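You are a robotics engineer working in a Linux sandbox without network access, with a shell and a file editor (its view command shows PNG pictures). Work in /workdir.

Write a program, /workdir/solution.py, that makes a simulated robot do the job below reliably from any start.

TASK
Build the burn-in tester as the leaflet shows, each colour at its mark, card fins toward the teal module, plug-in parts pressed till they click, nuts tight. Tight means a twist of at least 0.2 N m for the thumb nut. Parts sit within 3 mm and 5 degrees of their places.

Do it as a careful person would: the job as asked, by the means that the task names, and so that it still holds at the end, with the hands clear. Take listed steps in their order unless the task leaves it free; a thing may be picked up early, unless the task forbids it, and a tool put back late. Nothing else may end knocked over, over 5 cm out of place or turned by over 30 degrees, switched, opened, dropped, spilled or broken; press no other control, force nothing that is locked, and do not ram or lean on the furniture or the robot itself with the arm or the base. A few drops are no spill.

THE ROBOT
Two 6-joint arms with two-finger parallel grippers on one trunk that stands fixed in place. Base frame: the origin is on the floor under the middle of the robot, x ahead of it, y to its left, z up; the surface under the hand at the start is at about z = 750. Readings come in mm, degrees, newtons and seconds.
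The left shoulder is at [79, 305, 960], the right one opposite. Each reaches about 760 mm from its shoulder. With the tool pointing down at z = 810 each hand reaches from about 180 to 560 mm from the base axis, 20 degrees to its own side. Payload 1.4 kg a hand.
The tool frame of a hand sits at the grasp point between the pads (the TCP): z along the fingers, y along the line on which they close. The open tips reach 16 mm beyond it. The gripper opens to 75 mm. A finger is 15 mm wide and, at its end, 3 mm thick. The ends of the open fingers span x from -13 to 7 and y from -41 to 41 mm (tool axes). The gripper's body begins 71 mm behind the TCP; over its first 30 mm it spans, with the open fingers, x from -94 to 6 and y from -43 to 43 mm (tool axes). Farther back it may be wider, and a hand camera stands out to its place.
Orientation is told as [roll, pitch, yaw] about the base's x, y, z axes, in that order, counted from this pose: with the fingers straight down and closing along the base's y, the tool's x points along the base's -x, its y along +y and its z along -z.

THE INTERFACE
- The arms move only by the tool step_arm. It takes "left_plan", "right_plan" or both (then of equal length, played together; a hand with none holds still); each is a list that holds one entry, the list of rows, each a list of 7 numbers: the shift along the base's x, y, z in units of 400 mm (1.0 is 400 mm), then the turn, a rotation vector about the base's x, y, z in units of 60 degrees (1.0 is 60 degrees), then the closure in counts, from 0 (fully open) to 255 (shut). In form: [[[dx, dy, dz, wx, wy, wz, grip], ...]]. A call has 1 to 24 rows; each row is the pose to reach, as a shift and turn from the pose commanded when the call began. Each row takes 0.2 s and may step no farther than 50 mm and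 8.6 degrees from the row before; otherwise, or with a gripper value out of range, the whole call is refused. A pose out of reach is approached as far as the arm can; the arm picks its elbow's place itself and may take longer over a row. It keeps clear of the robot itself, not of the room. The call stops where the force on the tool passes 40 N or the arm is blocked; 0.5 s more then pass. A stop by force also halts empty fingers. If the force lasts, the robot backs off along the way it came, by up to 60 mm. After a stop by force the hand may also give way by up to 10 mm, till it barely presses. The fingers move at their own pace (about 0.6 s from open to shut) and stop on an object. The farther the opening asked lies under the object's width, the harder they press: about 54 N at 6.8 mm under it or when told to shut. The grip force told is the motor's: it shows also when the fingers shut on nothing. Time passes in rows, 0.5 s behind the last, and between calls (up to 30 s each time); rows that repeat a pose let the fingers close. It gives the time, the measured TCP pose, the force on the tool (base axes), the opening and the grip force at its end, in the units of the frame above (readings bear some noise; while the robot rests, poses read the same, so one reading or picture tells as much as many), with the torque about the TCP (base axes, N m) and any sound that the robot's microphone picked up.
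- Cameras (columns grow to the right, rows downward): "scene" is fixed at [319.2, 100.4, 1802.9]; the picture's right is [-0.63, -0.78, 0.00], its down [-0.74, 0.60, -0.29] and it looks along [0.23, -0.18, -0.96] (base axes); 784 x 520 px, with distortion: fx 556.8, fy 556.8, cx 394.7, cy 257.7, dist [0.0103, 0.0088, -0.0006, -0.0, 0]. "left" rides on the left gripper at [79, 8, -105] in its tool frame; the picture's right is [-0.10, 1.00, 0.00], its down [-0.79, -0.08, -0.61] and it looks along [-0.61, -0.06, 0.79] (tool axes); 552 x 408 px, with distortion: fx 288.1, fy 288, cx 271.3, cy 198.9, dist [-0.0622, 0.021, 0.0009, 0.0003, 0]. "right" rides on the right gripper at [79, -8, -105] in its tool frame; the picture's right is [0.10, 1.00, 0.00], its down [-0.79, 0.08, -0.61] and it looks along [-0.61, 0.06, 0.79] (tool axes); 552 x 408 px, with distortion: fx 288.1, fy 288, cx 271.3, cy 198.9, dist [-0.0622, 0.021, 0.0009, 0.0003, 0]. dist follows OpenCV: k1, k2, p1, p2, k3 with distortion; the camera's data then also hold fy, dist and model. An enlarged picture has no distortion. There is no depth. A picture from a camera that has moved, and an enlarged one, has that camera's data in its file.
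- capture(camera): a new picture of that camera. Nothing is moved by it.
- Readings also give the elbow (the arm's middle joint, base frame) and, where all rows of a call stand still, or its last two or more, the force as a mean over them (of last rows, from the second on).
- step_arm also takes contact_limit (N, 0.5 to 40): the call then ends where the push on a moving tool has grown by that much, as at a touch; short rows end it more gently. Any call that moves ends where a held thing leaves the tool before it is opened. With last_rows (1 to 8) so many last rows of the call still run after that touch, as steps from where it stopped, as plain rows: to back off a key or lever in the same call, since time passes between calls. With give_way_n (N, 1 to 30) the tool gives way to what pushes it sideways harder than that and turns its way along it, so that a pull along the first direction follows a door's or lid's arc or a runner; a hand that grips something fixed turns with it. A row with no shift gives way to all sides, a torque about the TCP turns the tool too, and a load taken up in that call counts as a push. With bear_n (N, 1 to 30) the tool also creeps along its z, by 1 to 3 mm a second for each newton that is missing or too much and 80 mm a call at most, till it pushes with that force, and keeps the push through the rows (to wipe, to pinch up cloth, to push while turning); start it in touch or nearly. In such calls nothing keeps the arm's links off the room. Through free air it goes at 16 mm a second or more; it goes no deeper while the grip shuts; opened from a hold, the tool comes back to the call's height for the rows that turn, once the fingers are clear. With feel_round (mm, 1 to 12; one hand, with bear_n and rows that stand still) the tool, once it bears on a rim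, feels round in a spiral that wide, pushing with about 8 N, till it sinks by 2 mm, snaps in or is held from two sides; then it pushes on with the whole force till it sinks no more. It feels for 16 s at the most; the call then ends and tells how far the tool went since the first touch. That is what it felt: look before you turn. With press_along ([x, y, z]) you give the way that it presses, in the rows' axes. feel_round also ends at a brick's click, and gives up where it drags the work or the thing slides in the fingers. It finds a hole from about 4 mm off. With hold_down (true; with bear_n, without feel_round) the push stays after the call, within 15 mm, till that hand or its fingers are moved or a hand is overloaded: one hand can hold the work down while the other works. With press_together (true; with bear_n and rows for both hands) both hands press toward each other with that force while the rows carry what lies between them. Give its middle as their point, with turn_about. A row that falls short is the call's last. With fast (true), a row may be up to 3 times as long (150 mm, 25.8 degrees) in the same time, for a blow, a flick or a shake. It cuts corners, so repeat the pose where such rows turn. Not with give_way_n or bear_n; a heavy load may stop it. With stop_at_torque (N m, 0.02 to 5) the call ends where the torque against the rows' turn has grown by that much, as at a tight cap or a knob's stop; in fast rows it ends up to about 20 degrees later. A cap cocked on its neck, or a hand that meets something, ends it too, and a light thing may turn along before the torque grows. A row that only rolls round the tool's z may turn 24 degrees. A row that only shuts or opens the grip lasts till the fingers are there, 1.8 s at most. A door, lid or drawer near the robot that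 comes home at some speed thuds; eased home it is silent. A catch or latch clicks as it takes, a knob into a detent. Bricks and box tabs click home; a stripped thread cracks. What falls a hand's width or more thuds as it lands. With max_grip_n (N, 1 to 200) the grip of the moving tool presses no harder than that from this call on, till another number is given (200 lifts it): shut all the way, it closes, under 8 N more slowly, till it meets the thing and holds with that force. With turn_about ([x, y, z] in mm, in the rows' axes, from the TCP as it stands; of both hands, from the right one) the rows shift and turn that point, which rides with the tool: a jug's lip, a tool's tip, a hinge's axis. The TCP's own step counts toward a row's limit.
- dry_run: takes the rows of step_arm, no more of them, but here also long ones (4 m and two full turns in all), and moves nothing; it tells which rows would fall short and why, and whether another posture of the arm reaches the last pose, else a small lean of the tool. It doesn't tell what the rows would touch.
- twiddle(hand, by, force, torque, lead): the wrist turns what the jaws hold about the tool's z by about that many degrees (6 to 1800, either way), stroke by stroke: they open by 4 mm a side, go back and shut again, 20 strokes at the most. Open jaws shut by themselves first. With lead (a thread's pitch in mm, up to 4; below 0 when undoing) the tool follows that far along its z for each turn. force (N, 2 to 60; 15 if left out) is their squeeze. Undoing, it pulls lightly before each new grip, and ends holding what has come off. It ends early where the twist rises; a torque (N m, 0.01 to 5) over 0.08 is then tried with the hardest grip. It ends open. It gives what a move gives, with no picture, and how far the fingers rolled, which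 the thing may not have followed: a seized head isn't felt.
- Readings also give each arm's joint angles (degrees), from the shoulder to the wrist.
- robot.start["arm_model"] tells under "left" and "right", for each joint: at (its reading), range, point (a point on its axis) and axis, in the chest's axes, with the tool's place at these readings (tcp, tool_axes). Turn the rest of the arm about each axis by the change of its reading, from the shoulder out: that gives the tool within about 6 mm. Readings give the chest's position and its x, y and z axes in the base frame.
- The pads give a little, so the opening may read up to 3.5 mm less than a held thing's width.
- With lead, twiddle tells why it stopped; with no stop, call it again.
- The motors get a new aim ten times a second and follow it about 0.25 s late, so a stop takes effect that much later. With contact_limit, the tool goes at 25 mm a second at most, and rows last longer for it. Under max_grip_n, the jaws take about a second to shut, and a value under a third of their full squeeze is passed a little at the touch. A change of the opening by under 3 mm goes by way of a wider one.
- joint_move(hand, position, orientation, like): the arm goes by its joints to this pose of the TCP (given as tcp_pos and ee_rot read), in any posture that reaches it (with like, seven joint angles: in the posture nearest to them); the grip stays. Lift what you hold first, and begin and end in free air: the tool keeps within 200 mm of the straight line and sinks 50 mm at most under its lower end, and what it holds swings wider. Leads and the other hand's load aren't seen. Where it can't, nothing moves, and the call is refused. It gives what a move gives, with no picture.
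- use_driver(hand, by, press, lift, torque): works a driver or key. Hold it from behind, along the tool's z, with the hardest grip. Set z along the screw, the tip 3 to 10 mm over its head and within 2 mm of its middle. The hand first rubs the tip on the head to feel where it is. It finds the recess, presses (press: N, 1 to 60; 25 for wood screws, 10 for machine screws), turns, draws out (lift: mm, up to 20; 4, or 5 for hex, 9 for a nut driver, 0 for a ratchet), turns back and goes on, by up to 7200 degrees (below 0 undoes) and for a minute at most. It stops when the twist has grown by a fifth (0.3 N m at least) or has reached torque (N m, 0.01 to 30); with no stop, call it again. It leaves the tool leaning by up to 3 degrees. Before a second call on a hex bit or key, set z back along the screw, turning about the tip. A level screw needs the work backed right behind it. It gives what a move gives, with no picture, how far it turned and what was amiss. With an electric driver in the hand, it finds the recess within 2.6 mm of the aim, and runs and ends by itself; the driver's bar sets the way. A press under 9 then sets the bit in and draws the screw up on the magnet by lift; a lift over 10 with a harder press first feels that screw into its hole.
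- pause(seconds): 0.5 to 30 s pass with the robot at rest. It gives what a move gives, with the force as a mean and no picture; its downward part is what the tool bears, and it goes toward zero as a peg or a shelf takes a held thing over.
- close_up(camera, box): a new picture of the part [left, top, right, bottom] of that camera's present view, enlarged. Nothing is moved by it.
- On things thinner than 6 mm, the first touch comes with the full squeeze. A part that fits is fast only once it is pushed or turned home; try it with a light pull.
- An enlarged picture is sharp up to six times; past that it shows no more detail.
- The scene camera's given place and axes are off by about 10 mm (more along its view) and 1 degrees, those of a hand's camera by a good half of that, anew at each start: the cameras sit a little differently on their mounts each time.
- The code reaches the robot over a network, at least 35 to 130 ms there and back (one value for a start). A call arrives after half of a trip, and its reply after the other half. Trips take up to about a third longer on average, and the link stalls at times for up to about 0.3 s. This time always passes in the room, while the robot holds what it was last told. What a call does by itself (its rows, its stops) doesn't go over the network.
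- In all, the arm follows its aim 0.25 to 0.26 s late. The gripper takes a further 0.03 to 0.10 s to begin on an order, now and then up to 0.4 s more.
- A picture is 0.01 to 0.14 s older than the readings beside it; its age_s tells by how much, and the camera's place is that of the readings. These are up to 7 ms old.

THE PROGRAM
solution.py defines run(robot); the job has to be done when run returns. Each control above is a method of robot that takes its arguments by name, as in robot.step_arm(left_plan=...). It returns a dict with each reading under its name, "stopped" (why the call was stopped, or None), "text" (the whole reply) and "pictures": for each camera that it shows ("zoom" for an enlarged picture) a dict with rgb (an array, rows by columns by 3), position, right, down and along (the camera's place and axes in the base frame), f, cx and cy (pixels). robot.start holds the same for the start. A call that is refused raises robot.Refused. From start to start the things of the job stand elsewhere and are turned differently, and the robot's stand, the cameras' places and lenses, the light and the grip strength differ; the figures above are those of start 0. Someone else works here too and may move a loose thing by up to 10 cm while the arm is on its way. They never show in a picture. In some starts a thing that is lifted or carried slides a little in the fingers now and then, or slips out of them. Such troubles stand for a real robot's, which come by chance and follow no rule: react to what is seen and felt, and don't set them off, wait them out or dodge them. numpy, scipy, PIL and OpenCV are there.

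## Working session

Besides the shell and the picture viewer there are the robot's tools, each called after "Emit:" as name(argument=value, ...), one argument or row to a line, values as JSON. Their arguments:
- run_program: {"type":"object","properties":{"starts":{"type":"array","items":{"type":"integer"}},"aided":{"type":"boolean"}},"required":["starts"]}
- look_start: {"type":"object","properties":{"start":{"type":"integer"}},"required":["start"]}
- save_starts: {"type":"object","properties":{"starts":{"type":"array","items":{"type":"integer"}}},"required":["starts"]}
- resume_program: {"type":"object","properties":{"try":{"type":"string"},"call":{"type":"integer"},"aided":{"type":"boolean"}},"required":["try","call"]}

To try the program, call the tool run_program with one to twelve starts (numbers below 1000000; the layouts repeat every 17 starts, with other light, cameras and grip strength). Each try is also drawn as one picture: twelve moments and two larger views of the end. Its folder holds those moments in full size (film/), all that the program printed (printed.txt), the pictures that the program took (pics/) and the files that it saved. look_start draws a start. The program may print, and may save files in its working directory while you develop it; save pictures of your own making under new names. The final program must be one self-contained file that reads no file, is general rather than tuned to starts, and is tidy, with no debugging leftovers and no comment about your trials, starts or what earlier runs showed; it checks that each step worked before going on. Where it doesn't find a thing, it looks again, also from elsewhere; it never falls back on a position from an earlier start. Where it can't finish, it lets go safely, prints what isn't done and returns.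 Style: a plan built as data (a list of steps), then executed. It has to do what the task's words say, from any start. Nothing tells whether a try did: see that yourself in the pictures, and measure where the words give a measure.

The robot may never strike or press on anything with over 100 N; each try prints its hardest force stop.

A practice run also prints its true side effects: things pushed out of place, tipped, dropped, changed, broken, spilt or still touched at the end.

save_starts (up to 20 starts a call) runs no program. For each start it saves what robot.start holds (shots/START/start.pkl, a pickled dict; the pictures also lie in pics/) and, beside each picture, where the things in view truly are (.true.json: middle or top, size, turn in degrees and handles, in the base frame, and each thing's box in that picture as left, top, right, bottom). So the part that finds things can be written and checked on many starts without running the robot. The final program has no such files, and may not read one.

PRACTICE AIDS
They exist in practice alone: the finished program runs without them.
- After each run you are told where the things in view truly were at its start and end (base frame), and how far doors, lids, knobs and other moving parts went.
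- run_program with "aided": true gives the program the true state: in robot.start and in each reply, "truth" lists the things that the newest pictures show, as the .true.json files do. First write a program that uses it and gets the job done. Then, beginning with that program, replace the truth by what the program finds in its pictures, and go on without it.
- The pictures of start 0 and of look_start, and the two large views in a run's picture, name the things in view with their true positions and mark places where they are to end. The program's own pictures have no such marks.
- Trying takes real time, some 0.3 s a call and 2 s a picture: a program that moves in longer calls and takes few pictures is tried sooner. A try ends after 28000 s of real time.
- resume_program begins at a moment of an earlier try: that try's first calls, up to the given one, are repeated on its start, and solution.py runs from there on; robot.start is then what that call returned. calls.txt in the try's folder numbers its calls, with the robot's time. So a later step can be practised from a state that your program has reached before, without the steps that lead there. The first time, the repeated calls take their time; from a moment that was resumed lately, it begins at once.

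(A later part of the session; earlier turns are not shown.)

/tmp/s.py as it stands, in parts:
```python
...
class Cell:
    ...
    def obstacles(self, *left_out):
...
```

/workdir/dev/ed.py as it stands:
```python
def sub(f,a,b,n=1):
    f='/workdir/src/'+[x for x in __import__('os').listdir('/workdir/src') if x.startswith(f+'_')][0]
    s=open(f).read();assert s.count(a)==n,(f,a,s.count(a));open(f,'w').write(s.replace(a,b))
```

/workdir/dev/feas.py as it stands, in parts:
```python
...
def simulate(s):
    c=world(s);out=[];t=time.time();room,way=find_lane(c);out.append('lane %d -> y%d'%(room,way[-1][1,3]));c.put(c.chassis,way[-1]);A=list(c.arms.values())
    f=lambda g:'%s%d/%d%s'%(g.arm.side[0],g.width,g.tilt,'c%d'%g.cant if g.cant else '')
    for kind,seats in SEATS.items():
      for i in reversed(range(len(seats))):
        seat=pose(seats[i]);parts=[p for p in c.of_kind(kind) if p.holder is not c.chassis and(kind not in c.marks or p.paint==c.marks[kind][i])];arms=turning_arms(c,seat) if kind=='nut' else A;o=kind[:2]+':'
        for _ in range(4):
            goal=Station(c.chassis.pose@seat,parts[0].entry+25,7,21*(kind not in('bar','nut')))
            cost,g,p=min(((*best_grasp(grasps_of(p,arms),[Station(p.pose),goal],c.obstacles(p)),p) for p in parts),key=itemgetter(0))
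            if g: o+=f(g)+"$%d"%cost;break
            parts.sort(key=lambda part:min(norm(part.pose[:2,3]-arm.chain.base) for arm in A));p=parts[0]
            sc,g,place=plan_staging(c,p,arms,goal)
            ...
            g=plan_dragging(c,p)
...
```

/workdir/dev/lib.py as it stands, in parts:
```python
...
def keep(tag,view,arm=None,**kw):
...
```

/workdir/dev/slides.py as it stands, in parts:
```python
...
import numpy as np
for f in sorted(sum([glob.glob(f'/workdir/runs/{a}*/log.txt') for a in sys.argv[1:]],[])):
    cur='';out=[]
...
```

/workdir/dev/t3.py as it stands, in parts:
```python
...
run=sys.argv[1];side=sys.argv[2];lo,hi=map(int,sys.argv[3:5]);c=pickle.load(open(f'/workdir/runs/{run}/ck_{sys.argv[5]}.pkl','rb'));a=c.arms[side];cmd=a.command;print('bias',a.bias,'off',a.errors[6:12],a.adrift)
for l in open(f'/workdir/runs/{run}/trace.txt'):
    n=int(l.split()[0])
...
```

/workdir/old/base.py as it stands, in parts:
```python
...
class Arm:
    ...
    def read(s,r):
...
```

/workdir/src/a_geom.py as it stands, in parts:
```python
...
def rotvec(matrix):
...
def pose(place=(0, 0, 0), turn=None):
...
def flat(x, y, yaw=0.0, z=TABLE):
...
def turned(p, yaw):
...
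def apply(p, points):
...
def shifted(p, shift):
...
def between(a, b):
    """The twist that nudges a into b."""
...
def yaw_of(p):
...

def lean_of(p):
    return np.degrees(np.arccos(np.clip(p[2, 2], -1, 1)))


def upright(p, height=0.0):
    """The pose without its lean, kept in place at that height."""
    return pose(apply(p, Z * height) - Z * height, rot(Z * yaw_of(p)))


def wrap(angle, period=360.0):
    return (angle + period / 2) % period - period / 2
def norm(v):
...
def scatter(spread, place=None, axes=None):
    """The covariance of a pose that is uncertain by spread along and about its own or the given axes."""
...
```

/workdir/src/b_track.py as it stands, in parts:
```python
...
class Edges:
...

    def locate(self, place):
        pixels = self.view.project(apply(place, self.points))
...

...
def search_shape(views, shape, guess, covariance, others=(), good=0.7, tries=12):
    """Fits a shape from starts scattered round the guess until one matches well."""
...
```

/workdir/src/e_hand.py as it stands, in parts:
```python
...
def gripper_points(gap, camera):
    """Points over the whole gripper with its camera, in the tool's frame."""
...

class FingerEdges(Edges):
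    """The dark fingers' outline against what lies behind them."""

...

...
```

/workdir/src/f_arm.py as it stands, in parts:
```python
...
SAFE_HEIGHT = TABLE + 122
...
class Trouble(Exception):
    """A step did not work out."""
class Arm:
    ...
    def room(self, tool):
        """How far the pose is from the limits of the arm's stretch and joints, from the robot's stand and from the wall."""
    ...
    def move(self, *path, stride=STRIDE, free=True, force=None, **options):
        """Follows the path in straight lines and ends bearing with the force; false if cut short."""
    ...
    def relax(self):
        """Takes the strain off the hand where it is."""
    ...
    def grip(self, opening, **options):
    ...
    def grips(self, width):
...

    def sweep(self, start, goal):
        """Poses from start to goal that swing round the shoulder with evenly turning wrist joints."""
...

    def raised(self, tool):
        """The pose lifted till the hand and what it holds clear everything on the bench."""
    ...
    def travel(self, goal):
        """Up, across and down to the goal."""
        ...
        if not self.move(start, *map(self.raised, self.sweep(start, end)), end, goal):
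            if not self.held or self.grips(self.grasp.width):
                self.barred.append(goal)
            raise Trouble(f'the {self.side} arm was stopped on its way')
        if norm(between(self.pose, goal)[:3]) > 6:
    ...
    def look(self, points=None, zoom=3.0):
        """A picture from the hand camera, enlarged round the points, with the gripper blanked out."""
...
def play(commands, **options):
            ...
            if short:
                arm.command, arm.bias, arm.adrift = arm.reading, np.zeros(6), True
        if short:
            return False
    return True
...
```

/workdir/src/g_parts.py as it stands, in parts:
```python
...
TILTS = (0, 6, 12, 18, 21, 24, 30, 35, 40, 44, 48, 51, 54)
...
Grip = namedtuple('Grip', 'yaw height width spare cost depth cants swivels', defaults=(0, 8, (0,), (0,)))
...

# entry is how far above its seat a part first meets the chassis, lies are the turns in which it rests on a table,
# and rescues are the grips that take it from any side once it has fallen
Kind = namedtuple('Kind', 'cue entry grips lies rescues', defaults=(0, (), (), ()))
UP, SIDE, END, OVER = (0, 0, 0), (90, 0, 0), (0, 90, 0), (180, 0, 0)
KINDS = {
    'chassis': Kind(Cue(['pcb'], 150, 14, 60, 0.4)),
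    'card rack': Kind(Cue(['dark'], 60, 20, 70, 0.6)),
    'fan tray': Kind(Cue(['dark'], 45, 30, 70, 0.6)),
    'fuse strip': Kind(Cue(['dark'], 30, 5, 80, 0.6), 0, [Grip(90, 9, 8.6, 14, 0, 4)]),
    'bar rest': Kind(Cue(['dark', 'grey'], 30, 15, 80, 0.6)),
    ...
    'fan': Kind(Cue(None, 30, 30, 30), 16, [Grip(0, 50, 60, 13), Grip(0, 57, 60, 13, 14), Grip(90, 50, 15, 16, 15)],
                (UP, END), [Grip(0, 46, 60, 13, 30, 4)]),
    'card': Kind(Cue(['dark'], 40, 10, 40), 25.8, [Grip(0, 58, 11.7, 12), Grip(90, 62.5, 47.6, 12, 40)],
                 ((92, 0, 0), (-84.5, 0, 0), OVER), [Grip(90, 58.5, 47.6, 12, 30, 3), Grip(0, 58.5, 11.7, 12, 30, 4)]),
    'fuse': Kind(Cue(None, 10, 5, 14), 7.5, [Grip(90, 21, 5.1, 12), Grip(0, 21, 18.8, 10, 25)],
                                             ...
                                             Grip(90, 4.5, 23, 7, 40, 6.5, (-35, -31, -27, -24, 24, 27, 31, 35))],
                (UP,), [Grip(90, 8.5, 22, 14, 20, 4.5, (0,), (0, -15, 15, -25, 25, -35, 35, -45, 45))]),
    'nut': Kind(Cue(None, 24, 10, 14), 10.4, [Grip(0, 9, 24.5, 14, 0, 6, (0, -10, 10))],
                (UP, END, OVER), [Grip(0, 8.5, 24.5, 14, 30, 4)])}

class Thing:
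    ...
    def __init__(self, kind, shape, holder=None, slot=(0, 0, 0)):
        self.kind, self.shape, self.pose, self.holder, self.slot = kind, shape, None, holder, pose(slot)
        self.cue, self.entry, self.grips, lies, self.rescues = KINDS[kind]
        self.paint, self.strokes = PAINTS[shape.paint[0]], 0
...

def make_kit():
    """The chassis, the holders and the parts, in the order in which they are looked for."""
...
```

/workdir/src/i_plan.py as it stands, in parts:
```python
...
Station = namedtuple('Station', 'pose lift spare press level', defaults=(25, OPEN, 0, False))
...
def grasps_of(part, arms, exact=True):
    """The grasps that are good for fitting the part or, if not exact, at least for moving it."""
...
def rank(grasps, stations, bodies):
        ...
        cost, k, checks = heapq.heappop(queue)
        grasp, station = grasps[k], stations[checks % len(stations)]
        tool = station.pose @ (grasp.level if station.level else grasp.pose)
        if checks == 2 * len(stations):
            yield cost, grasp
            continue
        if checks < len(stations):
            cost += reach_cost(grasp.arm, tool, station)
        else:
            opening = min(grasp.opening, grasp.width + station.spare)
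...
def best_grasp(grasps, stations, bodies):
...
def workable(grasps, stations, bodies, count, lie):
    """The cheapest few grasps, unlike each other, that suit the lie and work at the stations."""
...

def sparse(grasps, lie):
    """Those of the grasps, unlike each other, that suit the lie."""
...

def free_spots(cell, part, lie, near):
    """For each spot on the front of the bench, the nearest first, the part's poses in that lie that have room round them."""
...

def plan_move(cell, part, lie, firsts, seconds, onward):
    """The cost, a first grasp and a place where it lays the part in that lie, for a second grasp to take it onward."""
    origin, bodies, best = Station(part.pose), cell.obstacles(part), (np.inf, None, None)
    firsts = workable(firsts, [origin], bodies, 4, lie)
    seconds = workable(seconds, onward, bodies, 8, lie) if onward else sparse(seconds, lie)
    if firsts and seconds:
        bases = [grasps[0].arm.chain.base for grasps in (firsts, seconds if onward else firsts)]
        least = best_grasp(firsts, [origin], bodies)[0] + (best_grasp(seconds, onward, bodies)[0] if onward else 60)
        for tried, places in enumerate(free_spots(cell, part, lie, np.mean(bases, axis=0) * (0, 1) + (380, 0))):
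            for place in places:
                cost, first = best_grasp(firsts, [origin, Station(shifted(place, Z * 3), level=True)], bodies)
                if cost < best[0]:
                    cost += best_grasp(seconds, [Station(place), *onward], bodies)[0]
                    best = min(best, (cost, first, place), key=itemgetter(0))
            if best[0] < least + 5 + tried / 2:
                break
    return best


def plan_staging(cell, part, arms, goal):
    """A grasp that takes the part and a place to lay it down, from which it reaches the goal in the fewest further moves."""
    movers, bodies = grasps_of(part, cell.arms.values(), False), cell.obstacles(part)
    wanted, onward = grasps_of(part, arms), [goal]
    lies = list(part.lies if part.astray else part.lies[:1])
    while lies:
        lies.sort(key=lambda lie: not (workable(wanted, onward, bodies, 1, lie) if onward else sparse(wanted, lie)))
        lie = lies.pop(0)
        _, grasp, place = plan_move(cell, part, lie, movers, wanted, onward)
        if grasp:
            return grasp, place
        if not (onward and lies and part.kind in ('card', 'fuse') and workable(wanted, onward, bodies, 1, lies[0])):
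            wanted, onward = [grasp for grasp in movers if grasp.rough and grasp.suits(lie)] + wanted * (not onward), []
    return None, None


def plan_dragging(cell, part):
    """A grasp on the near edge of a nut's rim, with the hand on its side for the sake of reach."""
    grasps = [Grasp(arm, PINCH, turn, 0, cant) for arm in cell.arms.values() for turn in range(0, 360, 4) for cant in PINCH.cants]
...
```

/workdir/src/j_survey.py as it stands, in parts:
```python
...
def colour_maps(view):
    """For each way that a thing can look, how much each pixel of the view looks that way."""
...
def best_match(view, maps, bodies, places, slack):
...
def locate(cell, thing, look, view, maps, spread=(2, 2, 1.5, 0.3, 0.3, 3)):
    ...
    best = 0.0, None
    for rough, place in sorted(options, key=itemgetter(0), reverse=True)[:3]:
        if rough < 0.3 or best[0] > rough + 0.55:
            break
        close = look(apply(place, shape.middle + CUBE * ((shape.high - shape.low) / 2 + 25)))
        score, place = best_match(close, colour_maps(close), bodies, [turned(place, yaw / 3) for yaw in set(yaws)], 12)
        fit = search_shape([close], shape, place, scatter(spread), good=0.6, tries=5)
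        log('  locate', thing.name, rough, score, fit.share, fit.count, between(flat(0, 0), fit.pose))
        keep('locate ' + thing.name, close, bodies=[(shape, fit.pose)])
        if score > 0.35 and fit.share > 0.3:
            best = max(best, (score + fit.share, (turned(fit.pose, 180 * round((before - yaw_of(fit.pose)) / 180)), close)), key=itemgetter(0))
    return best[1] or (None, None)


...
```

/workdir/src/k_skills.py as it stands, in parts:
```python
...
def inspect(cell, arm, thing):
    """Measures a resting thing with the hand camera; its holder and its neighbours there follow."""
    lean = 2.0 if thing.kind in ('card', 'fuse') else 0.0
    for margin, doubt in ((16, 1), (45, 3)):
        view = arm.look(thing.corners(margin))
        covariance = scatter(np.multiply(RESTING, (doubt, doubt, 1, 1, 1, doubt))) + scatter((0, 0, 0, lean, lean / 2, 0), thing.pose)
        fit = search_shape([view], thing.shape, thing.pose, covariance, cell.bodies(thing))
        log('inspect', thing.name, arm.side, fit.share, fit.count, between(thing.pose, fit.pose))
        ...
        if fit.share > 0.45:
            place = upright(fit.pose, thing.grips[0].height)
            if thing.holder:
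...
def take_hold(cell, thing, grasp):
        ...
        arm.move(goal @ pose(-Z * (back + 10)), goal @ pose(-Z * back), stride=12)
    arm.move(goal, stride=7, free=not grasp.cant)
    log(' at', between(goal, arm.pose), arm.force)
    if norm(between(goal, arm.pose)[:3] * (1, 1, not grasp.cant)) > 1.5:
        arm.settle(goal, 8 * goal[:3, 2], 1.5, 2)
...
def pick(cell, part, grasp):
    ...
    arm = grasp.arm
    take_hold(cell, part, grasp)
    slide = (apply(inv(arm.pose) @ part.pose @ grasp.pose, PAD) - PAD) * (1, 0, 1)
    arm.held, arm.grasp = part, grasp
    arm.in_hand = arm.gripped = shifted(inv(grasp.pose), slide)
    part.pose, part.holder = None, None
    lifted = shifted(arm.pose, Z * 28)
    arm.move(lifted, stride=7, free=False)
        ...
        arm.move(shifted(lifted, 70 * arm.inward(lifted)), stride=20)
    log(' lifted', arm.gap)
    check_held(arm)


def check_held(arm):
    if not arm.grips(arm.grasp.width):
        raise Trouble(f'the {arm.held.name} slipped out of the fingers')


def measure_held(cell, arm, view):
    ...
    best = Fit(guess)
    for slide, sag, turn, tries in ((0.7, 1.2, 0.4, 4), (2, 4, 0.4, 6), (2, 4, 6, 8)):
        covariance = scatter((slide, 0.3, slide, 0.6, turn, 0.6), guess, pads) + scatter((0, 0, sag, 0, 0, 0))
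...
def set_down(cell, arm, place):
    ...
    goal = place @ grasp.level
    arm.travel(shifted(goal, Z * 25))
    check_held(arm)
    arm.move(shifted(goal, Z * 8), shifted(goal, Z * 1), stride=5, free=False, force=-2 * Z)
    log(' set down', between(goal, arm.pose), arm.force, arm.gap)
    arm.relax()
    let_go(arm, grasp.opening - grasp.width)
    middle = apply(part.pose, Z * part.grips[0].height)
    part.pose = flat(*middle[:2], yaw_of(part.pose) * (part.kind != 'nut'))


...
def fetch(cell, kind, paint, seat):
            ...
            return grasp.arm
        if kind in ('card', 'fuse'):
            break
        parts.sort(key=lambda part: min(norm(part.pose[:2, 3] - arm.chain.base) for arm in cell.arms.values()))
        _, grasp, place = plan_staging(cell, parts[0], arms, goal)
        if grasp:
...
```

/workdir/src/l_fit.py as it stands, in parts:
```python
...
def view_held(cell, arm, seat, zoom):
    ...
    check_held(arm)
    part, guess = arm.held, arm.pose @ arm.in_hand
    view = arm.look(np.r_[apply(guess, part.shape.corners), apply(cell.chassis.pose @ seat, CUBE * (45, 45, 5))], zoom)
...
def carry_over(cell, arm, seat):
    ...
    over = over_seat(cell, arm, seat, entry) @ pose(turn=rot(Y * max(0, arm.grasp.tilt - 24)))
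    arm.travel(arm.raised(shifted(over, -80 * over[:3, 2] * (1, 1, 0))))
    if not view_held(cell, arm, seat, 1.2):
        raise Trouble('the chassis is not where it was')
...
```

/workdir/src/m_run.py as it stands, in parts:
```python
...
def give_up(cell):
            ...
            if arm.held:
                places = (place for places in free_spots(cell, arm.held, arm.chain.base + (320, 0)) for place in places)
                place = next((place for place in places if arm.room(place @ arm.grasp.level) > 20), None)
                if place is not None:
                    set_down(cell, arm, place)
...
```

View /workdir/pics/m.png

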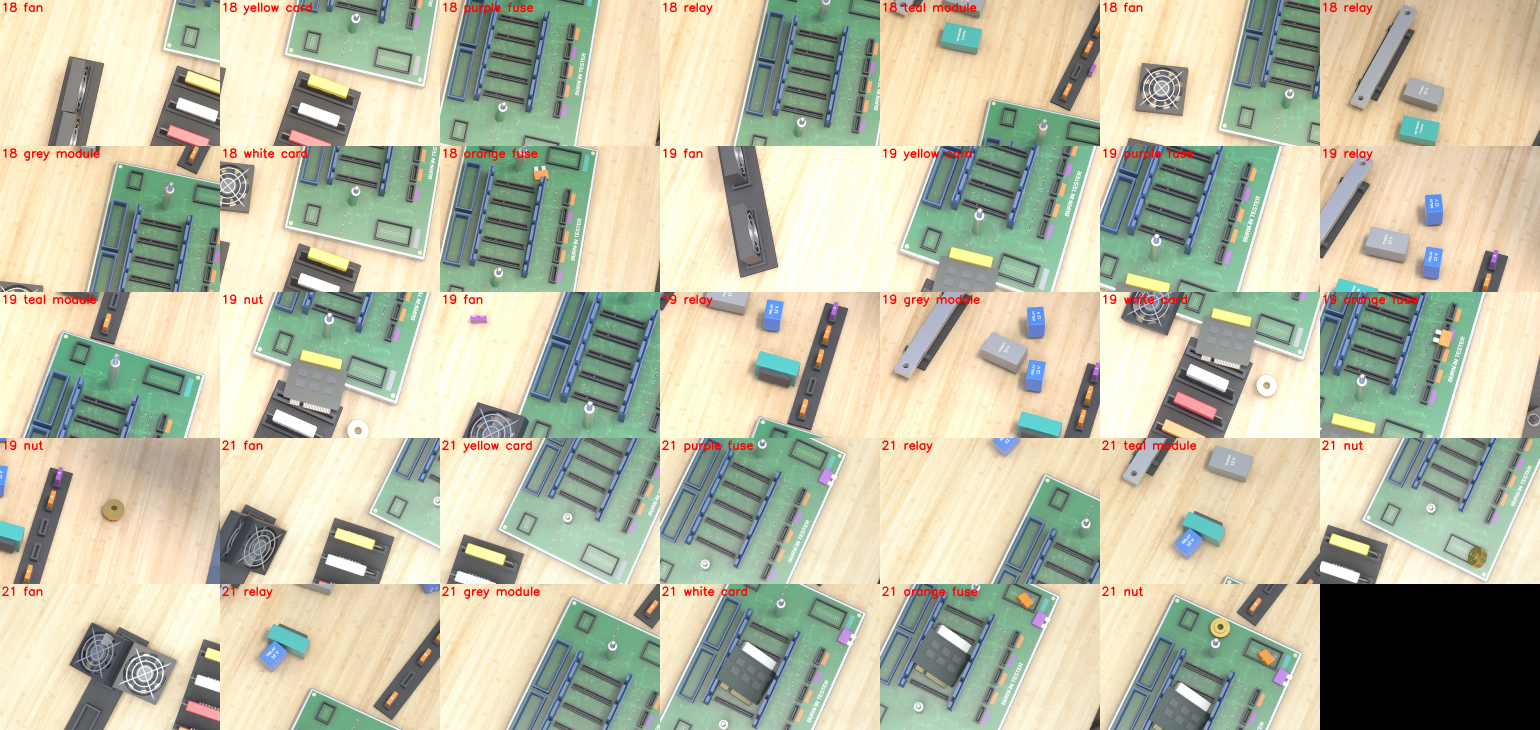

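```bash
cd /workdir; cat > dev/e.py <<'E'
from ed import sub
# ---- parts
sub('g',"""# entry is how far above its seat a part first meets the chassis, lies are the turns in which it rests on a table,
# and rescues are the grips that take it from any side once it has fallen
Kind = namedtuple('Kind', 'cue entry grips lies rescues', defaults=(0, (), (), ()))
UP, SIDE, END, OVER = (0, 0, 0), (90, 0, 0), (0, 90, 0), (180, 0, 0)
""","""# entry is how far above its seat a part first meets the chassis, lies are the turns in which it rests on a table,
# rescues are the grips that take it from any side once it has fallen, and twins are the turns that leave it looking the same
UP, SIDE, END, OVER, ROUND = (0, 0, 0), (90, 0, 0), (0, 90, 0), (180, 0, 0), (0, 0, 180)
Kind = namedtuple('Kind', 'cue entry grips lies rescues twins', defaults=(0, (), (), (), [ROUND]))
""")
sub('g',"(UP, END), [Grip(0, 46, 60, 13, 30, 4)]),","(UP, END), [Grip(0, 46, 60, 13, 30, 4)],\n                [(90, 0, 0), (-90, 0, 0), OVER, ROUND, (0, 180, 0), (0, 127.28, 127.28), (0, 127.28, -127.28)]),")
sub('g',"Grip(0, 58.5, 11.7, 12, 30, 4)]),","Grip(0, 58.5, 11.7, 12, 30, 4)], []),")
sub('g',"(0, -15, 15, -25, 25, -35, 35, -45, 45))]),","(0, -15, 15, -25, 25, -35, 35, -45, 45))], [OVER]),")
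sub('g',"(UP, END, OVER), [Grip(0, 8.5, 24.5, 14, 30, 4)])}","(UP, END, OVER), [Grip(0, 8.5, 24.5, 14, 30, 4)], [Z * yaw for yaw in range(3, 360, 3)])}")
s=open('/workdir/src/g_parts.py').read()
a=s.index("        self.cue, self.entry, self.grips, lies, self.rescues = KINDS[kind]");b=s.index("def make_kit")
s=s[:a]+'''        self.cue, self.entry, self.grips, lies, self.rescues, self.twins = KINDS[kind]
        self.paint, self.strokes, self.misses = PAINTS[shape.paint[0]], 0, 0
        self.name = f'{self.paint} {kind}' if kind in KIT_PAINTS else kind
        self.turns, self.tilts = (range(0, 180, 15), (0,)) if kind == 'nut' else ((0,), TILTS)
        self.core = (shape.lo[0] + shape.hi[0]) / 2.0
        self.lies = [self.grounded(pose(-rot(lie) @ shape.middle, rot(lie)), 0) for lie in lies]
        self.astray, self.traces = False, []  # whether it may lie anyhow, and where it has been of late

    @property
    def body(self):
        return self.shape, self.pose

    def corners(self, margin=0.0):
        return apply(self.pose, self.shape.middle + CUBE * ((self.shape.high - self.shape.low) / 2 + margin))

    def leave(self, place, lost=False):
        """Notes that the part has left a place; lost says that it may now lie anyhow near there."""
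        self.traces = [apply(place, self.shape.middle)[:2], *self.traces[:1]]
        self.pose, self.holder, self.astray = None, None, self.astray or lost

    def grounded(self, place, floor=TABLE):
        return shifted(place, Z * (floor - apply(place, self.shape.points)[:, 2].min()))

    def settled(self, place, within=6.0):
        """The pose without the slight lean that it shows against standing or against one of the lies."""
        up = max((place[:3, :3] @ lie[2, :3] for lie in (np.eye(4), *self.lies)), key=itemgetter(2))
        lean = np.degrees(np.cross(up, Z))
        turn = rot(lean * (norm(lean) < within and up[2] > 0)) @ place[:3, :3]
        return pose(apply(place, self.core) - turn @ self.core, turn)

    def handiest(self, place):
        """Of the poses that look the same, the one that is nearest to a lie and best to grip."""
        def merit(p):
            return 9 * max(p[2, :3] @ lie[2, :3] for lie in self.lies) - abs(p[2, 1]) + 0.3 * abs(p[1, 1]) - 0.1 * p[0, 2]

        return max((place @ pose(self.core, rot(twin)) @ pose(-self.core) for twin in (UP, *self.twins)), key=merit)


'''+s[b:]
open('/workdir/src/g_parts.py','w').write(s)
sub('a','''def lean_of(p):
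    return np.degrees(np.arccos(np.clip(p[2, 2], -1, 1)))


def upright(p, height=0.0):
    """The pose without its lean, kept in place at that height."""
    return pose(apply(p, Z * height) - Z * height, rot(Z * yaw_of(p)))


''','')
# ---- planner
sub('i','''        grasp, station = grasps[k], stations[checks % len(stations)]
        tool = station.pose @ (grasp.level if station.level else grasp.pose)
        if checks == 2 * len(stations):
            yield cost, grasp
            continue
''','''        if checks == 2 * len(stations):
            yield cost, grasps[k]
            continue
        grasp, station = grasps[k], stations[checks % len(stations)]
        tool = station.pose @ (grasp.level if station.level else grasp.pose)
''')
s=open('/workdir/src/i_plan.py').read()
a=s.index("def sparse(");b=s.index("def free_spots")
s=s[:a]+s[b:]
a=s.index("def plan_move(");b=s.index("def plan_dragging")
s=s[:a]+'''def plan_move(cell, part, lie, firsts, seconds, onward):
    """A first grasp and a place where it lays the part in that lie, for one of the second grasps to take it onward."""
    origin, bodies, best = Station(part.pose), cell.obstacles(part), (np.inf, None, None)
    firsts = workable(firsts, [origin], bodies, 4, lie)
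    if firsts:
        bases = [grasps[0].arm.chain.base for grasps in (firsts, seconds if onward else firsts)]
        least = best_grasp(firsts, [origin], bodies)[0] + best_grasp(seconds, onward, bodies)[0] + 30 * part.astray
        for tried, places in enumerate(free_spots(cell, part, lie, np.mean(bases, axis=0) * (0, 1) + (380, 0))):
            for place in places:
                cost, first = best_grasp(firsts, [origin, Station(shifted(place, Z * 3), level=True)], bodies)
                if cost < best[0]:
                    cost += best_grasp(seconds, [Station(place), *onward], bodies)[0]
                    best = min(best, (cost, first, place), key=itemgetter(0))
            if best[0] < least + 5 + tried / 2:
                break
    return best[1:]


def plan_staging(cell, part, arms, goal):
    """A grasp that takes the part and a place to lay it down, from which it reaches the goal in the fewest further moves."""
    movers, bodies = grasps_of(part, cell.arms.values(), False), cell.obstacles(part)
    wanted, onward = grasps_of(part, arms), [goal]
    lies = dict(enumerate(part.lies if part.astray else part.lies[:part.kind not in ('card', 'fuse')]))
    while wanted:
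        reached = []
        for key in list(lies):
            seconds = workable(wanted, onward, bodies, 8, lies[key])
            if seconds:
                reached.append(lies.pop(key))
                grasp, place = plan_move(cell, part, reached[-1], movers, seconds, onward)
                if grasp:
                    return grasp, place
        wanted, onward = [grasp for grasp in movers if lies and any(map(grasp.suits, reached))], []
    return None, None


'''+s[b:]
open('/workdir/src/i_plan.py','w').write(s)
# ---- arm
sub('f','''    def sweep(self''','''    def check_held(self):
        if self.held and not self.grips(self.grasp.width):
            part, self.held = self.held, None
            part.leave(self.pose @ self.in_hand, lost=True)
            raise Trouble(f'the {part.name} slipped out of the fingers')

    def sweep(self''')
sub('f','''            if not self.held or self.grips(self.grasp.width):
                self.barred.append(goal)
''','''            self.barred.append(goal)
''')
sub('f','''                arm.command, arm.bias, arm.adrift = arm.reading, np.zeros(6), True
''','''                arm.command, arm.bias, arm.adrift = arm.reading, np.zeros(6), True
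            arm.check_held()
''')
# ---- skills
sub('k','''    lean = 2.0 if thing.kind in ('card', 'fuse') else 0.0
    for margin, doubt in ((16, 1), (45, 3)):
        view = arm.look(thing.corners(margin))
        covariance = scatter(np.multiply(RESTING, (doubt, doubt, 1, 1, 1, doubt))) + scatter((0, 0, 0, lean, lean / 2, 0), thing.pose)
''','''    play_room = (1, 1, 1, 2.5, 2.5, 2.5) if thing.astray else (0, 0, 0, 2, 1, 0) if thing.kind in ('card', 'fuse') else np.zeros(6)
    for margin, doubt in ((16, 1), (45, 3)):
        view = arm.look(thing.corners(margin))
        covariance = scatter(np.multiply(RESTING, (doubt, doubt, 1, 1, 1, doubt))) + scatter(play_room, thing.pose)
''')
sub('k',"place = upright(fit.pose, thing.grips[0].height)","place = thing.settled(fit.pose, 6 if thing.astray else 30)")
sub('k','''    arm.move(goal, stride=7, free=not grasp.cant)
    log(' at', between(goal, arm.pose), arm.force)
    if norm(between(goal, arm.pose)[:3] * (1, 1, not grasp.cant)) > 1.5:''','''    arm.move(goal, stride=7, free=not grasp.rough)
    log(' at', between(goal, arm.pose), arm.force)
    if norm(between(goal, arm.pose)[:3] * (1, 1, not grasp.rough)) > 1.5:''')
sub('k','''    take_hold(cell, part, grasp)
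    slide = (apply(inv(arm.pose) @ part.pose @ grasp.pose, PAD) - PAD) * (1, 0, 1)
    arm.held, arm.grasp = part, grasp
    arm.in_hand = arm.gripped = shifted(inv(grasp.pose), slide)
    part.pose, part.holder = None, None
''','''    part.misses += 1
    take_hold(cell, part, grasp)
    slide = (apply(inv(arm.pose) @ part.pose @ grasp.pose, PAD) - PAD) * (1, 0, 1)
    arm.held, arm.grasp, part.misses = part, grasp, 0
    arm.in_hand = arm.gripped = shifted(inv(grasp.level), slide)
    part.leave(part.pose)
''')
sub('k','''    log(' lifted', arm.gap)
    check_held(arm)


def check_held(arm):
    if not arm.grips(arm.grasp.width):
        raise Trouble(f'the {arm.held.name} slipped out of the fingers')
''','''    log(' lifted', arm.gap)
''')
sub('k','''    for slide, sag, turn, tries in ((0.7, 1.2, 0.4, 4), (2, 4, 0.4, 6), (2, 4, 6, 8)):''','''    for slide, sag, turn, tries in ((0.7, 1.2, 3 if part.astray else 0.4, 4), (2, 4, 0.4, 6), (2, 4, 6, 8)):''')
sub('k','''    arm.travel(shifted(goal, Z * 25))
    check_held(arm)
''','''    arm.travel(shifted(goal, Z * 25))
''')
sub('k','''    middle = apply(part.pose, Z * part.grips[0].height)
    part.pose = flat(*middle[:2], yaw_of(part.pose) * (part.kind != 'nut'))
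''','''    part.pose = part.grounded(part.settled(part.pose, 30))
''')
sub('k','''    for _ in range(4):
        goal''','''    for _ in range(6):
        goal''')
sub('k','''        if kind in ('card', 'fuse'):
            break
        parts.sort(key=lambda part: min(norm(part.pose[:2, 3] - arm.chain.base) for arm in cell.arms.values()))
        _, grasp, place = plan_staging''','''        parts.sort(key=lambda part: min(norm(part.pose[:2, 3] - arm.chain.base) for arm in cell.arms.values()))
        grasp, place = plan_staging''')
sub('l','''    check_held(arm)
    part, guess''','''    part, guess''')
sub('l','''        check_held(arm)
        aside''','''        aside''')
sub('l','''    arm.relax()
    check_held(arm)
''','''    arm.relax()
''')
sub('m','''        arm.relax()
        if arm.held and not arm.grips(arm.grasp.width):
            arm.held = None
        if arm.held:''','''        arm.relax()
        if arm.held:''')
sub('m','''                places = (place for places in free_spots(cell, arm.held, arm.chain.base + (320, 0)) for place in places)
                place = next((place for place in places if arm.room(place @ arm.grasp.level) > 20), None)
''','''                lie = next(filter(arm.grasp.suits, arm.held.lies), np.eye(4))
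                places = (place for places in free_spots(cell, arm.held, lie, arm.chain.base + (320, 0)) for place in places)
                place = next((place for place in places if arm.room(place @ arm.grasp.level) > 20), None)
''')
E
dev/py /workdir/dev/e.py; grep -n "check_held\|upright(\|lean_of" src/*.py
```

```text
src/f_arm.py:166:    def check_held(self):
src/f_arm.py:270:            arm.check_held()
```

```bash
cd /workdir; grep -n "TROUBLE" runs/0{29,30,31}_*/log.txt | sed 's/runs\///; s/\/log.txt//' | cut -c1-150; cat dev/slides.py
```

```text
029_start18:159: 571 TROUBLE fit fan 2 of 2 the left arm was stopped on its way
029_start18:200: 705 TROUBLE fit fan 1 of 2 the fan has moved
029_start18:213: 753 TROUBLE fit fan 1 of 2 the fan has moved
029_start18:225: 795 TROUBLE fit fan 1 of 2 the fan has moved
029_start19:100: 367 TROUBLE fit relay 2 of 2 the relay is not where it was
029_start19:470:1723 TROUBLE tighten nut 2 of 2 the fingers missed the nut
029_start19:483:1797 TROUBLE tighten nut 2 of 2 the fingers missed the nut
029_start20:158: 571 TROUBLE fit fan 1 of 2 no hand can bring a fan to its seat
029_start20:166: 616 TROUBLE fit fan 1 of 2 no hand can bring a fan to its seat
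029_start20:174: 649 TROUBLE fit fan 1 of 2 no hand can bring a fan to its seat
029_start22:475:1593 TROUBLE fit nut 2 of 2 the right arm was stopped on its way
029_start22:477:1599 TROUBLE fit nut 2 of 2 the right arm was stopped on its way
029_start22:478:1605 TROUBLE fit nut 2 of 2 the right arm was stopped on its way
030_start27:141: 382 TROUBLE fit relay 2 of 2 the relay is not where it was
030_start27:240: 576 TROUBLE fit fan 2 of 2 the chassis is not where it was
030_start27:255: 641 TROUBLE fit fan 2 of 2 the chassis is not where it was
030_start27:268: 705 TROUBLE fit fan 2 of 2 the chassis is not where it was
030_start27:836:2035 TROUBLE tighten nut 1 of 2 the fingers missed the nut
030_start28:146: 421 TROUBLE fit relay 2 of 2 the relay has moved
030_start28:705:1542 TROUBLE fit bar 1 of 1 the right arm was stopped on its way
030_start28:716:1588 TROUBLE fit bar 1 of 1 no hand can bring a bar to its seat
030_start28:725:1625 TROUBLE fit bar 1 of 1 no hand can bring a bar to its seat
030_start30:800:1937 TROUBLE fit nut 1 of 2 the nut is not where it was
030_start33:139: 387 TROUBLE fit relay 2 of 2 the relay is not where it was
030_start35:665:1406 TROUBLE fit bar 1 of 1 the right arm was stopped on its way
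030_start35:666:1414 TROUBLE fit bar 1 of 1 the right arm was stopped on its way
030_start35:775:1919 TROUBLE tighten nut 2 of 2 the fingers missed the nut
031_start36:458:1004 TROUBLE fit fuse 5 of 5 no hand can bring a fuse to its seat
031_start36:470:1054 TROUBLE fit fuse 5 of 5 no hand can bring a fuse to its seat
031_start36:480:1105 TROUBLE fit fuse 5 of 5 no hand can bring a fuse to its seat
031_start36:490:1152 TROUBLE fit fuse 5 of 5 no hand can bring a fuse to its seat
031_start36:494:1155 TROUBLE fit fuse 4 of 5 no hand can bring a fuse to its seat
031_start36:504:1195 TROUBLE fit fuse 4 of 5 no hand can bring a fuse to its seat
031_start36:514:1234 TROUBLE fit fuse 4 of 5 no hand can bring a fuse to its seat
031_start36:524:1273 TROUBLE fit fuse 4 of 5 no hand can bring a fuse to its seat
031_start38:682:1428 TROUBLE fit bar 1 of 1 the bar slipped out of the fingers
031_start38:695:1478 TROUBLE fit bar 1 of 1 no hand can bring a bar to its seat
031_start38:704:1516 TROUBLE fit bar 1 of 1 no hand can bring a bar to its seat
031_start38:715:1552 TROUBLE fit bar 1 of 1 no hand can bring a bar to its seat
031_start39:75: 285 TROUBLE fit module 2 of 2 the teal module has moved
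031_start39:695:1409 TROUBLE fit nut 2 of 2 the right arm was stopped on its way
031_start39:696:1415 TROUBLE fit nut 2 of 2 the right arm was stopped on its way
031_start39:697:1419 TROUBLE fit nut 2 of 2 the right arm was stopped on its way
031_start39:698:1424 TROUBLE fit nut 2 of 2 the right arm was stopped on its way
031_start39:702:1431 TROUBLE tighten nut 2 of 2 the right arm was stopped on its way
031_start39:703:1436 TROUBLE tighten nut 2 of 2 the right arm was stopped on its way
031_start39:704:1441 TROUBLE tighten nut 2 of 2 the right arm was stopped on its way
031_start39:705:1446 TROUBLE tighten nut 2 of 2 the right arm was stopped on its way
031_start40:189: 483 TROUBLE fit relay 1 of 2 the fingers missed the relay
031_start40:204: 546 TROUBLE fit relay 1 of 2 the relay has moved
031_start40:228: 612 TROUBLE fit relay 1 of 2 the fingers missed the relay
031_start40:243: 674 TROUBLE fit relay 1 of 2 the relay has moved
031_start40:710:1526 TROUBLE fit bar 1 of 1 the bar slipped out of the fingers
031_start40:723:1565 TROUBLE fit bar 1 of 1 no hand can bring a bar to its seat
031_start40:733:1595 TROUBLE fit bar 1 of 1 no hand can bring a bar to its seat
031_start40:743:1624 TROUBLE fit bar 1 of 1 no hand can bring a bar to its seat
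031_start42:803:2066 TROUBLE tighten nut 1 of 2 the fingers missed the nut
031_start42:827:2379 TROUBLE tighten nut 1 of 2 the fingers missed the nut
031_start43:803:1925 TROUBLE tighten nut 1 of 2 the chassis is not where it was
031_start45:87: 363 TROUBLE fit module 2 of 2 the teal module has moved
031_start45:830:2338 TROUBLE tighten nut 1 of 2 the fingers missed the nut
031_start47:738:1763 TROUBLE fit nut 1 of 2 the right arm was stopped on its way
import sys,re,glob
import numpy as np
for f in sorted(sum([glob.glob(f'/workdir/runs/{a}*/log.txt') for a in sys.argv[1:]],[])):
    cur='';out=[]
    for l in open(f):
        if ' == ' in l: cur=l[8:40].strip()
        m=re.search(r'(in hand|loose) ([\d.]+) \d+ \[(.*)\]',l)
        if m:
            v=np.array(m[3].split(),float)
            if float(m[2])>.6 and m[1]=='in hand' and (v[2]>2.2 or np.linalg.norm(v[:3])>4.5 or np.linalg.norm(v[3:])>2.5) and (not out or out[-1][0]!=cur): out.append((cur,m[1],m[2],m[3]))
    [print(f.split('/')[3],*o) for o in out]
```

```bash
cd /workdir; grep -n -i "left the\|leaves\|slip\|thud" runs/0{29,30,31}_*/trace.txt | sed 's/runs\///; s/\/trace.txt//' | cut -c1-420 | head -30
```

```text
029_start18:242:242 step_arm {'left_plan': '16 rows to [-131.2, -331.5, 90.9, -4.7, -3.9, -2.8, 255.0]'} -> t359.7 [440.9, -52.2, 933.2] [-6.7, -29.4, 5.4] F[-0.6, 0.6, -0.6] T[-0.01, -0.03, 0.03] g0.0/35.0 heard: thud | stopped in row 16 (left hand): the held thing left the tool; the commanded pose is now the measured one
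029_start19:639:639 step_arm {'right_plan': '11 rows to [0.0, -2.7, 1.6, 0.3, -4.8, 167.1, 255.0]', 'fast': True, 'max_grip_n': 14, 'stop_at_torque': 0.2} -> t1001.9 [415.9, -91.6, 856.4] [1.2, -5.6, 47.4] F[7.6, 4.5, 0.7] T[0.02, 0.03, -0.05] g5.5/0.1 stopped in row 7 (right hand): the held thing left the tool; the commanded pose is now the measured one
029_start19:665:665 step_arm {'right_plan': '11 rows to [1.0, 0.3, 5.8, 1.0, -4.8, 167.6, 255.0]', 'fast': True, 'max_grip_n': 14, 'stop_at_torque': 0.2} -> t1040.2 [421.1, -105.3, 857.5] [2.3, -3.9, 1.9] F[1.6, 1.1, 0.0] T[-0.09, -0.08, -0.07] g6.8/0.0 stopped in row 8 (right hand): the held thing left the tool; the commanded pose is now the measured one
030_start28:574:574 step_arm {'right_plan': '14 rows to [40.8, 272.3, 90.6, 2.1, 3.3, -19.3, 255.0]'} -> t815.2 [391.0, -226.0, 886.4] [-2.6, -2.8, 100.9] F[5.6, 2.5, -0.3] T[0.06, -0.06, -0.08] g0.0/44.7 stopped in row 8 (right hand): the held thing left the tool; the commanded pose is now the measured one
030_start35:650:650 step_arm {'right_plan': '24 rows to [9.9, -0.2, 0.5, 11.1, 12.7, -147.0, 255.0]', 'fast': False, 'max_grip_n': 18, 'stop_at_torque': 0.17} -> t1005.5 [414.3, -94.2, 871.7] [-6.3, -2.9, 122.0] F[-5.4, -4.2, -0.4] T[0.12, 0.0, 0.06] g12.7/0.1 stopped in row 1 (right hand): the held thing left the tool; the commanded pose is now the measured one
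031_start38:551:551 step_arm {'left_plan': '3 rows to [1.8, 0.9, 1.0, 0.3, -0.1, 0.1, 191.4]'} -> t795.7 [203.0, 405.5, 961.3] [1.5, -2.0, 10.9] F[-0.1, -0.6, -0.6] T[-0.01, 0.0, 0.03] g19.1/0.1 stopped in row 1 (right hand): the held thing left the tool; the commanded pose is now the measured one
031_start40:584:584 step_arm {'right_plan': '4 rows to [-70.1, 3.8, -2.7, -0.0, 0.0, -0.2, 255.0]'} -> t834.3 [659.6, -337.0, 814.1] [-24.2, 0.8, 92.3] F[-8.8, 0.1, -0.5] T[-0.02, -0.07, 0.0] g0.0/44.2 stopped in row 2 (right hand): the held thing left the tool; the commanded pose is now the measured one
031_start42:668:668 step_arm {'right_plan': '11 rows to [4.2, -3.5, -2.9, -6.1, -1.3, 167.1, 255.0]', 'fast': True, 'max_grip_n': 18, 'stop_at_torque': 0.17} -> t1119.7 [415.1, 24.3, 858.3] [-1.3, -5.2, 86.0] F[7.0, 8.2, 0.8] T[-0.06, 0.03, 0.04] g0.0/14.8 stopped in row 5 (right hand): the held thing left the tool; the commanded pose is now the measured one
031_start42:707:707 step_arm {'right_plan': '24 rows to [3.3, -3.1, -2.9, 4.1, 0.1, -147.9, 255.0]', 'fast': False, 'max_grip_n': 18, 'stop_at_torque': 0.17} -> t1240.5 [403.3, 22.8, 856.8] [-0.5, -4.2, 101.3] F[1.1, 2.3, -0.3] T[0.07, 0.03, -0.02] g0.0/39.4 stopped in row 9 (right hand): the held thing left the tool; the commanded pose is now the measured one
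031_start47:608:608 step_arm {'right_plan': '19 rows to [-350.1, -166.7, -15.3, -0.2, 0.8, 1.7, 255.0]'} -> t955.8 [563.6, -251.7, 882.7] [-1.3, -49.5, 14.6] F[-5.3, -0.5, -0.3] T[-0.03, 0.0, 0.05] g0.0/39.4 heard: thud | stopped in row 11 (right hand): the held thing left the tool; the commanded pose is now the measured one
```

```bash
cd /workdir; cat > dev/e.py <<'E'
from ed import sub
sub('e','''class FingerEdges''','''def skyline(points, bodies):
    """How high each of the points has to be to pass safely over the bodies near it."""
    heights = np.full(len(points), TABLE + 45)
    for shape, place in bodies:
        corners = apply(place, shape.corners)
        near = np.all((points > corners.min(0) - 40)[:, :2] & (points < corners.max(0) + 40)[:, :2], axis=1)
        heights[near] = np.maximum(heights[near], corners[:, 2].max() + 20)
    return heights


class FingerEdges''')
s=open('/workdir/src/f_arm.py').read()
a=s.index("    def raised(");b=s.index("            self.barred.append(goal)")
s=s[:a]+'''    def raised(self, tool, over=None):
        """The pose lifted till the hand and what it holds clear everything on the bench, or else the bodies given."""
        points = gripper_points(max(self.opening, self.gap), self.camera)
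        if self.held:
            points = np.r_[points, apply(self.in_hand, self.held.shape.points[::5])]
        eased = tool
        for _ in range(3):
            placed = apply(eased, points)
            lift = ((SAFE_HEIGHT if over is None else skyline(placed, over)) - placed[:, 2]).max()
            tool = shifted(tool, Z * max(0.0, lift))
            eased = self.eased(tool)
        return eased

    def travel(self, goal, over=None):
        """Up, across and down to the goal; no higher than it takes if the bodies to pass over are given."""
        start, end = self.raised(self.pose, over), self.raised(goal, over)
        across = [self.raised(tool if over is None else shifted(tool, -Z * 100), over) for tool in self.sweep(start, end)]
        if not self.move(start, *across[:-1], end, goal):
'''+s[b:]
open('/workdir/src/f_arm.py','w').write(s)
sub('k',"    arm.travel(shifted(goal, Z * 25))\n","    arm.travel(shifted(goal, Z * 25), cell.bodies())\n")
sub('l',"    arm.travel(arm.raised(shifted(over, -80 * over[:3, 2] * (1, 1, 0))))\n","    arm.travel(arm.raised(shifted(over, -80 * over[:3, 2] * (1, 1, 0))), cell.bodies())\n")

# ---- survey
sub('j','''    for rough, place in sorted(options, key=itemgetter(0), reverse=True)[:3]:
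        if rough < 0.3 or best[0] > rough + 0.55:
            break
        close = look(apply(place, shape.middle + CUBE * ((shape.high - shape.low) / 2 + 25)))
        score, place = best_match(close, colour_maps(close), bodies, [turned(place, yaw / 3) for yaw in set(yaws)], 12)
        fit = search_shape([close], shape, place, scatter(spread), good=0.6, tries=5)
        log('  locate', thing.name, rough, score, fit.share, fit.count, between(flat(0, 0), fit.pose))
        keep('locate ' + thing.name, close, bodies=[(shape, fit.pose)])
        if score > 0.35 and fit.share > 0.3:
            best = max(best, (score + fit.share, (turned(fit.pose, 180 * round((before - yaw_of(fit.pose)) / 180)), close)), key=itemgetter(0))
    return best[1] or (None, None)
''','''    for rough, spot in sorted(options, key=itemgetter(0), reverse=True)[:3]:
        if rough < 0.3 or best[0] > rough + 0.55:
            break
        close = look(apply(spot, shape.middle + CUBE * ((shape.high - shape.low) / 2 + 25)))
        turns = set(yaws / 3) if max(shape.high) > 65 else set(yaws) | set(yaws + 6 * yaws.any())
        for score, place in best_matches(close, bodies, [turned(spot, yaw) for yaw in turns], 12, 3):
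            if score < cue.least or score < best[0] - 0.9:
                break
            fit = search_shape([close], shape, place, scatter(spread), good=0.6, tries=5)
            log('  locate', thing.name, rough, score, fit.share, fit.count, between(flat(0, 0), fit.pose))
            keep('locate ' + thing.name, close, bodies=[(shape, fit.pose)])
            place = turned(fit.pose, 180 * round((before - yaw_of(fit.pose)) / 180))
            best = max(best, (score + fit.share, (place, close)), key=itemgetter(0))
    return best[1] or (None, None)
''')
sub('j','''def locate(''','''def best_matches(view, bodies, places, slack, count):
    """Score and pose of the few best matches that are turned clearly otherwise than each other."""
    maps, found = colour_maps(view), []
    for score, place in sorted((match_colours(view, maps, bodies, place, slack) for place in places), key=itemgetter(0), reverse=True):
        if len(found) < count and all(norm(rotvec(place @ inv(other))) > 30 for _, other in found):
            found.append((score, place))
    return found


def locate(''')
E
dev/py /workdir/dev/e.py; cat dev/sv3.py; cat dev/sv2.py; ls shots
```

```text
from feas import *
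import lib
class Fake:
    def __init__(s,st): s.p=st['pictures']['scene'];s.v=View(s.p)
    def capture(s,camera): return {'pictures':{'scene':s.p}}
    def close_up(s,camera,box):
        l,t,r,b=box;k=784/(r-l);im=cv2.warpAffine(s.v.rgb,np.array([[k,0,(.5-l)*k-.5],[0,k,(.5-t)*k-.5]]),(784,520),flags=cv2.INTER_CUBIC)
        return {'pictures':{'zoom':{**s.p,'rgb':im,'dist':None,'f':s.v.f*k,'cx':(s.v.centre[0]+.5-l)*k-.5,'cy':(s.v.centre[1]+.5-t)*k-.5}}}
lib.keep=lambda *a,**k:None
if len(sys.argv)>2: lib.log=lambda *a:None
for s in map(int,sys.argv[1:]):
    w=world(s);c=Cell(w.robot);c.robot=Fake(w.robot.start);c.park=lambda:None;t=time.time();seen=spot_chassis(c);c.scene.pose=w.scene.pose;c.put(c.chassis,w.chassis.pose);measure_bench(c)
    m=search(c,c.overview,[t for t in c.things if t.holder is None],[]);out=[]
    for p in c.things[1:]:
        if p.pose is None: out.append(p.name+' MISSING');continue
        e=min((between(q.pose,p.pose) for q in w.things if q.name==p.name),key=lambda e:norm(e[:2]))
        if norm(e[:2])>4 or abs(e[5])>4: out.append('%s %d/%d'%(p.name,norm(e[:2]),e[5]))
    print(s,between(w.chassis.pose,w.scene.pose@inv(c.given_scene)@seen),c.front,c.walls[0][1][1,3],out,'%.0fs'%(time.time()-t),flush=True)
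from feas import *
ims=[]
for s in map(int,sys.argv[1:]):
    c=world(s);v=c.scene;m=colour_maps(v);g=c.of_kind('module')[0];b=c.of_kind('bar')[0]
    px=v.project(apply(g.pose,(0,0,25)));H=cv2.cvtColor(v.smooth/255,cv2.COLOR_RGB2HSV);u,w=px.astype(int);u2,w2=v.project(apply(b.pose,(0,30,9))).astype(int);u3,w3=v.project((520,-450,750)).astype(int)
    print(s,H[w,u-3],H[w2,u2],H[w3,u3],m['grey'][w,u-3],m['grey'][w2,u2])
    cr=lambda a:a[max(0,w-60):w+60,u-70:u+70]
    ims+=[cr(v.rgb[...,::-1]).copy(),cr((255*np.dstack([m['grey'],m['wood']*.3,m['dark']])).astype(np.uint8))]
mont(ims,cols=4,w=350,out='/workdir/pics/n.png')
0
1
10
11
12
13
14
15
16
2
3
4
5
6
7
8
9
```

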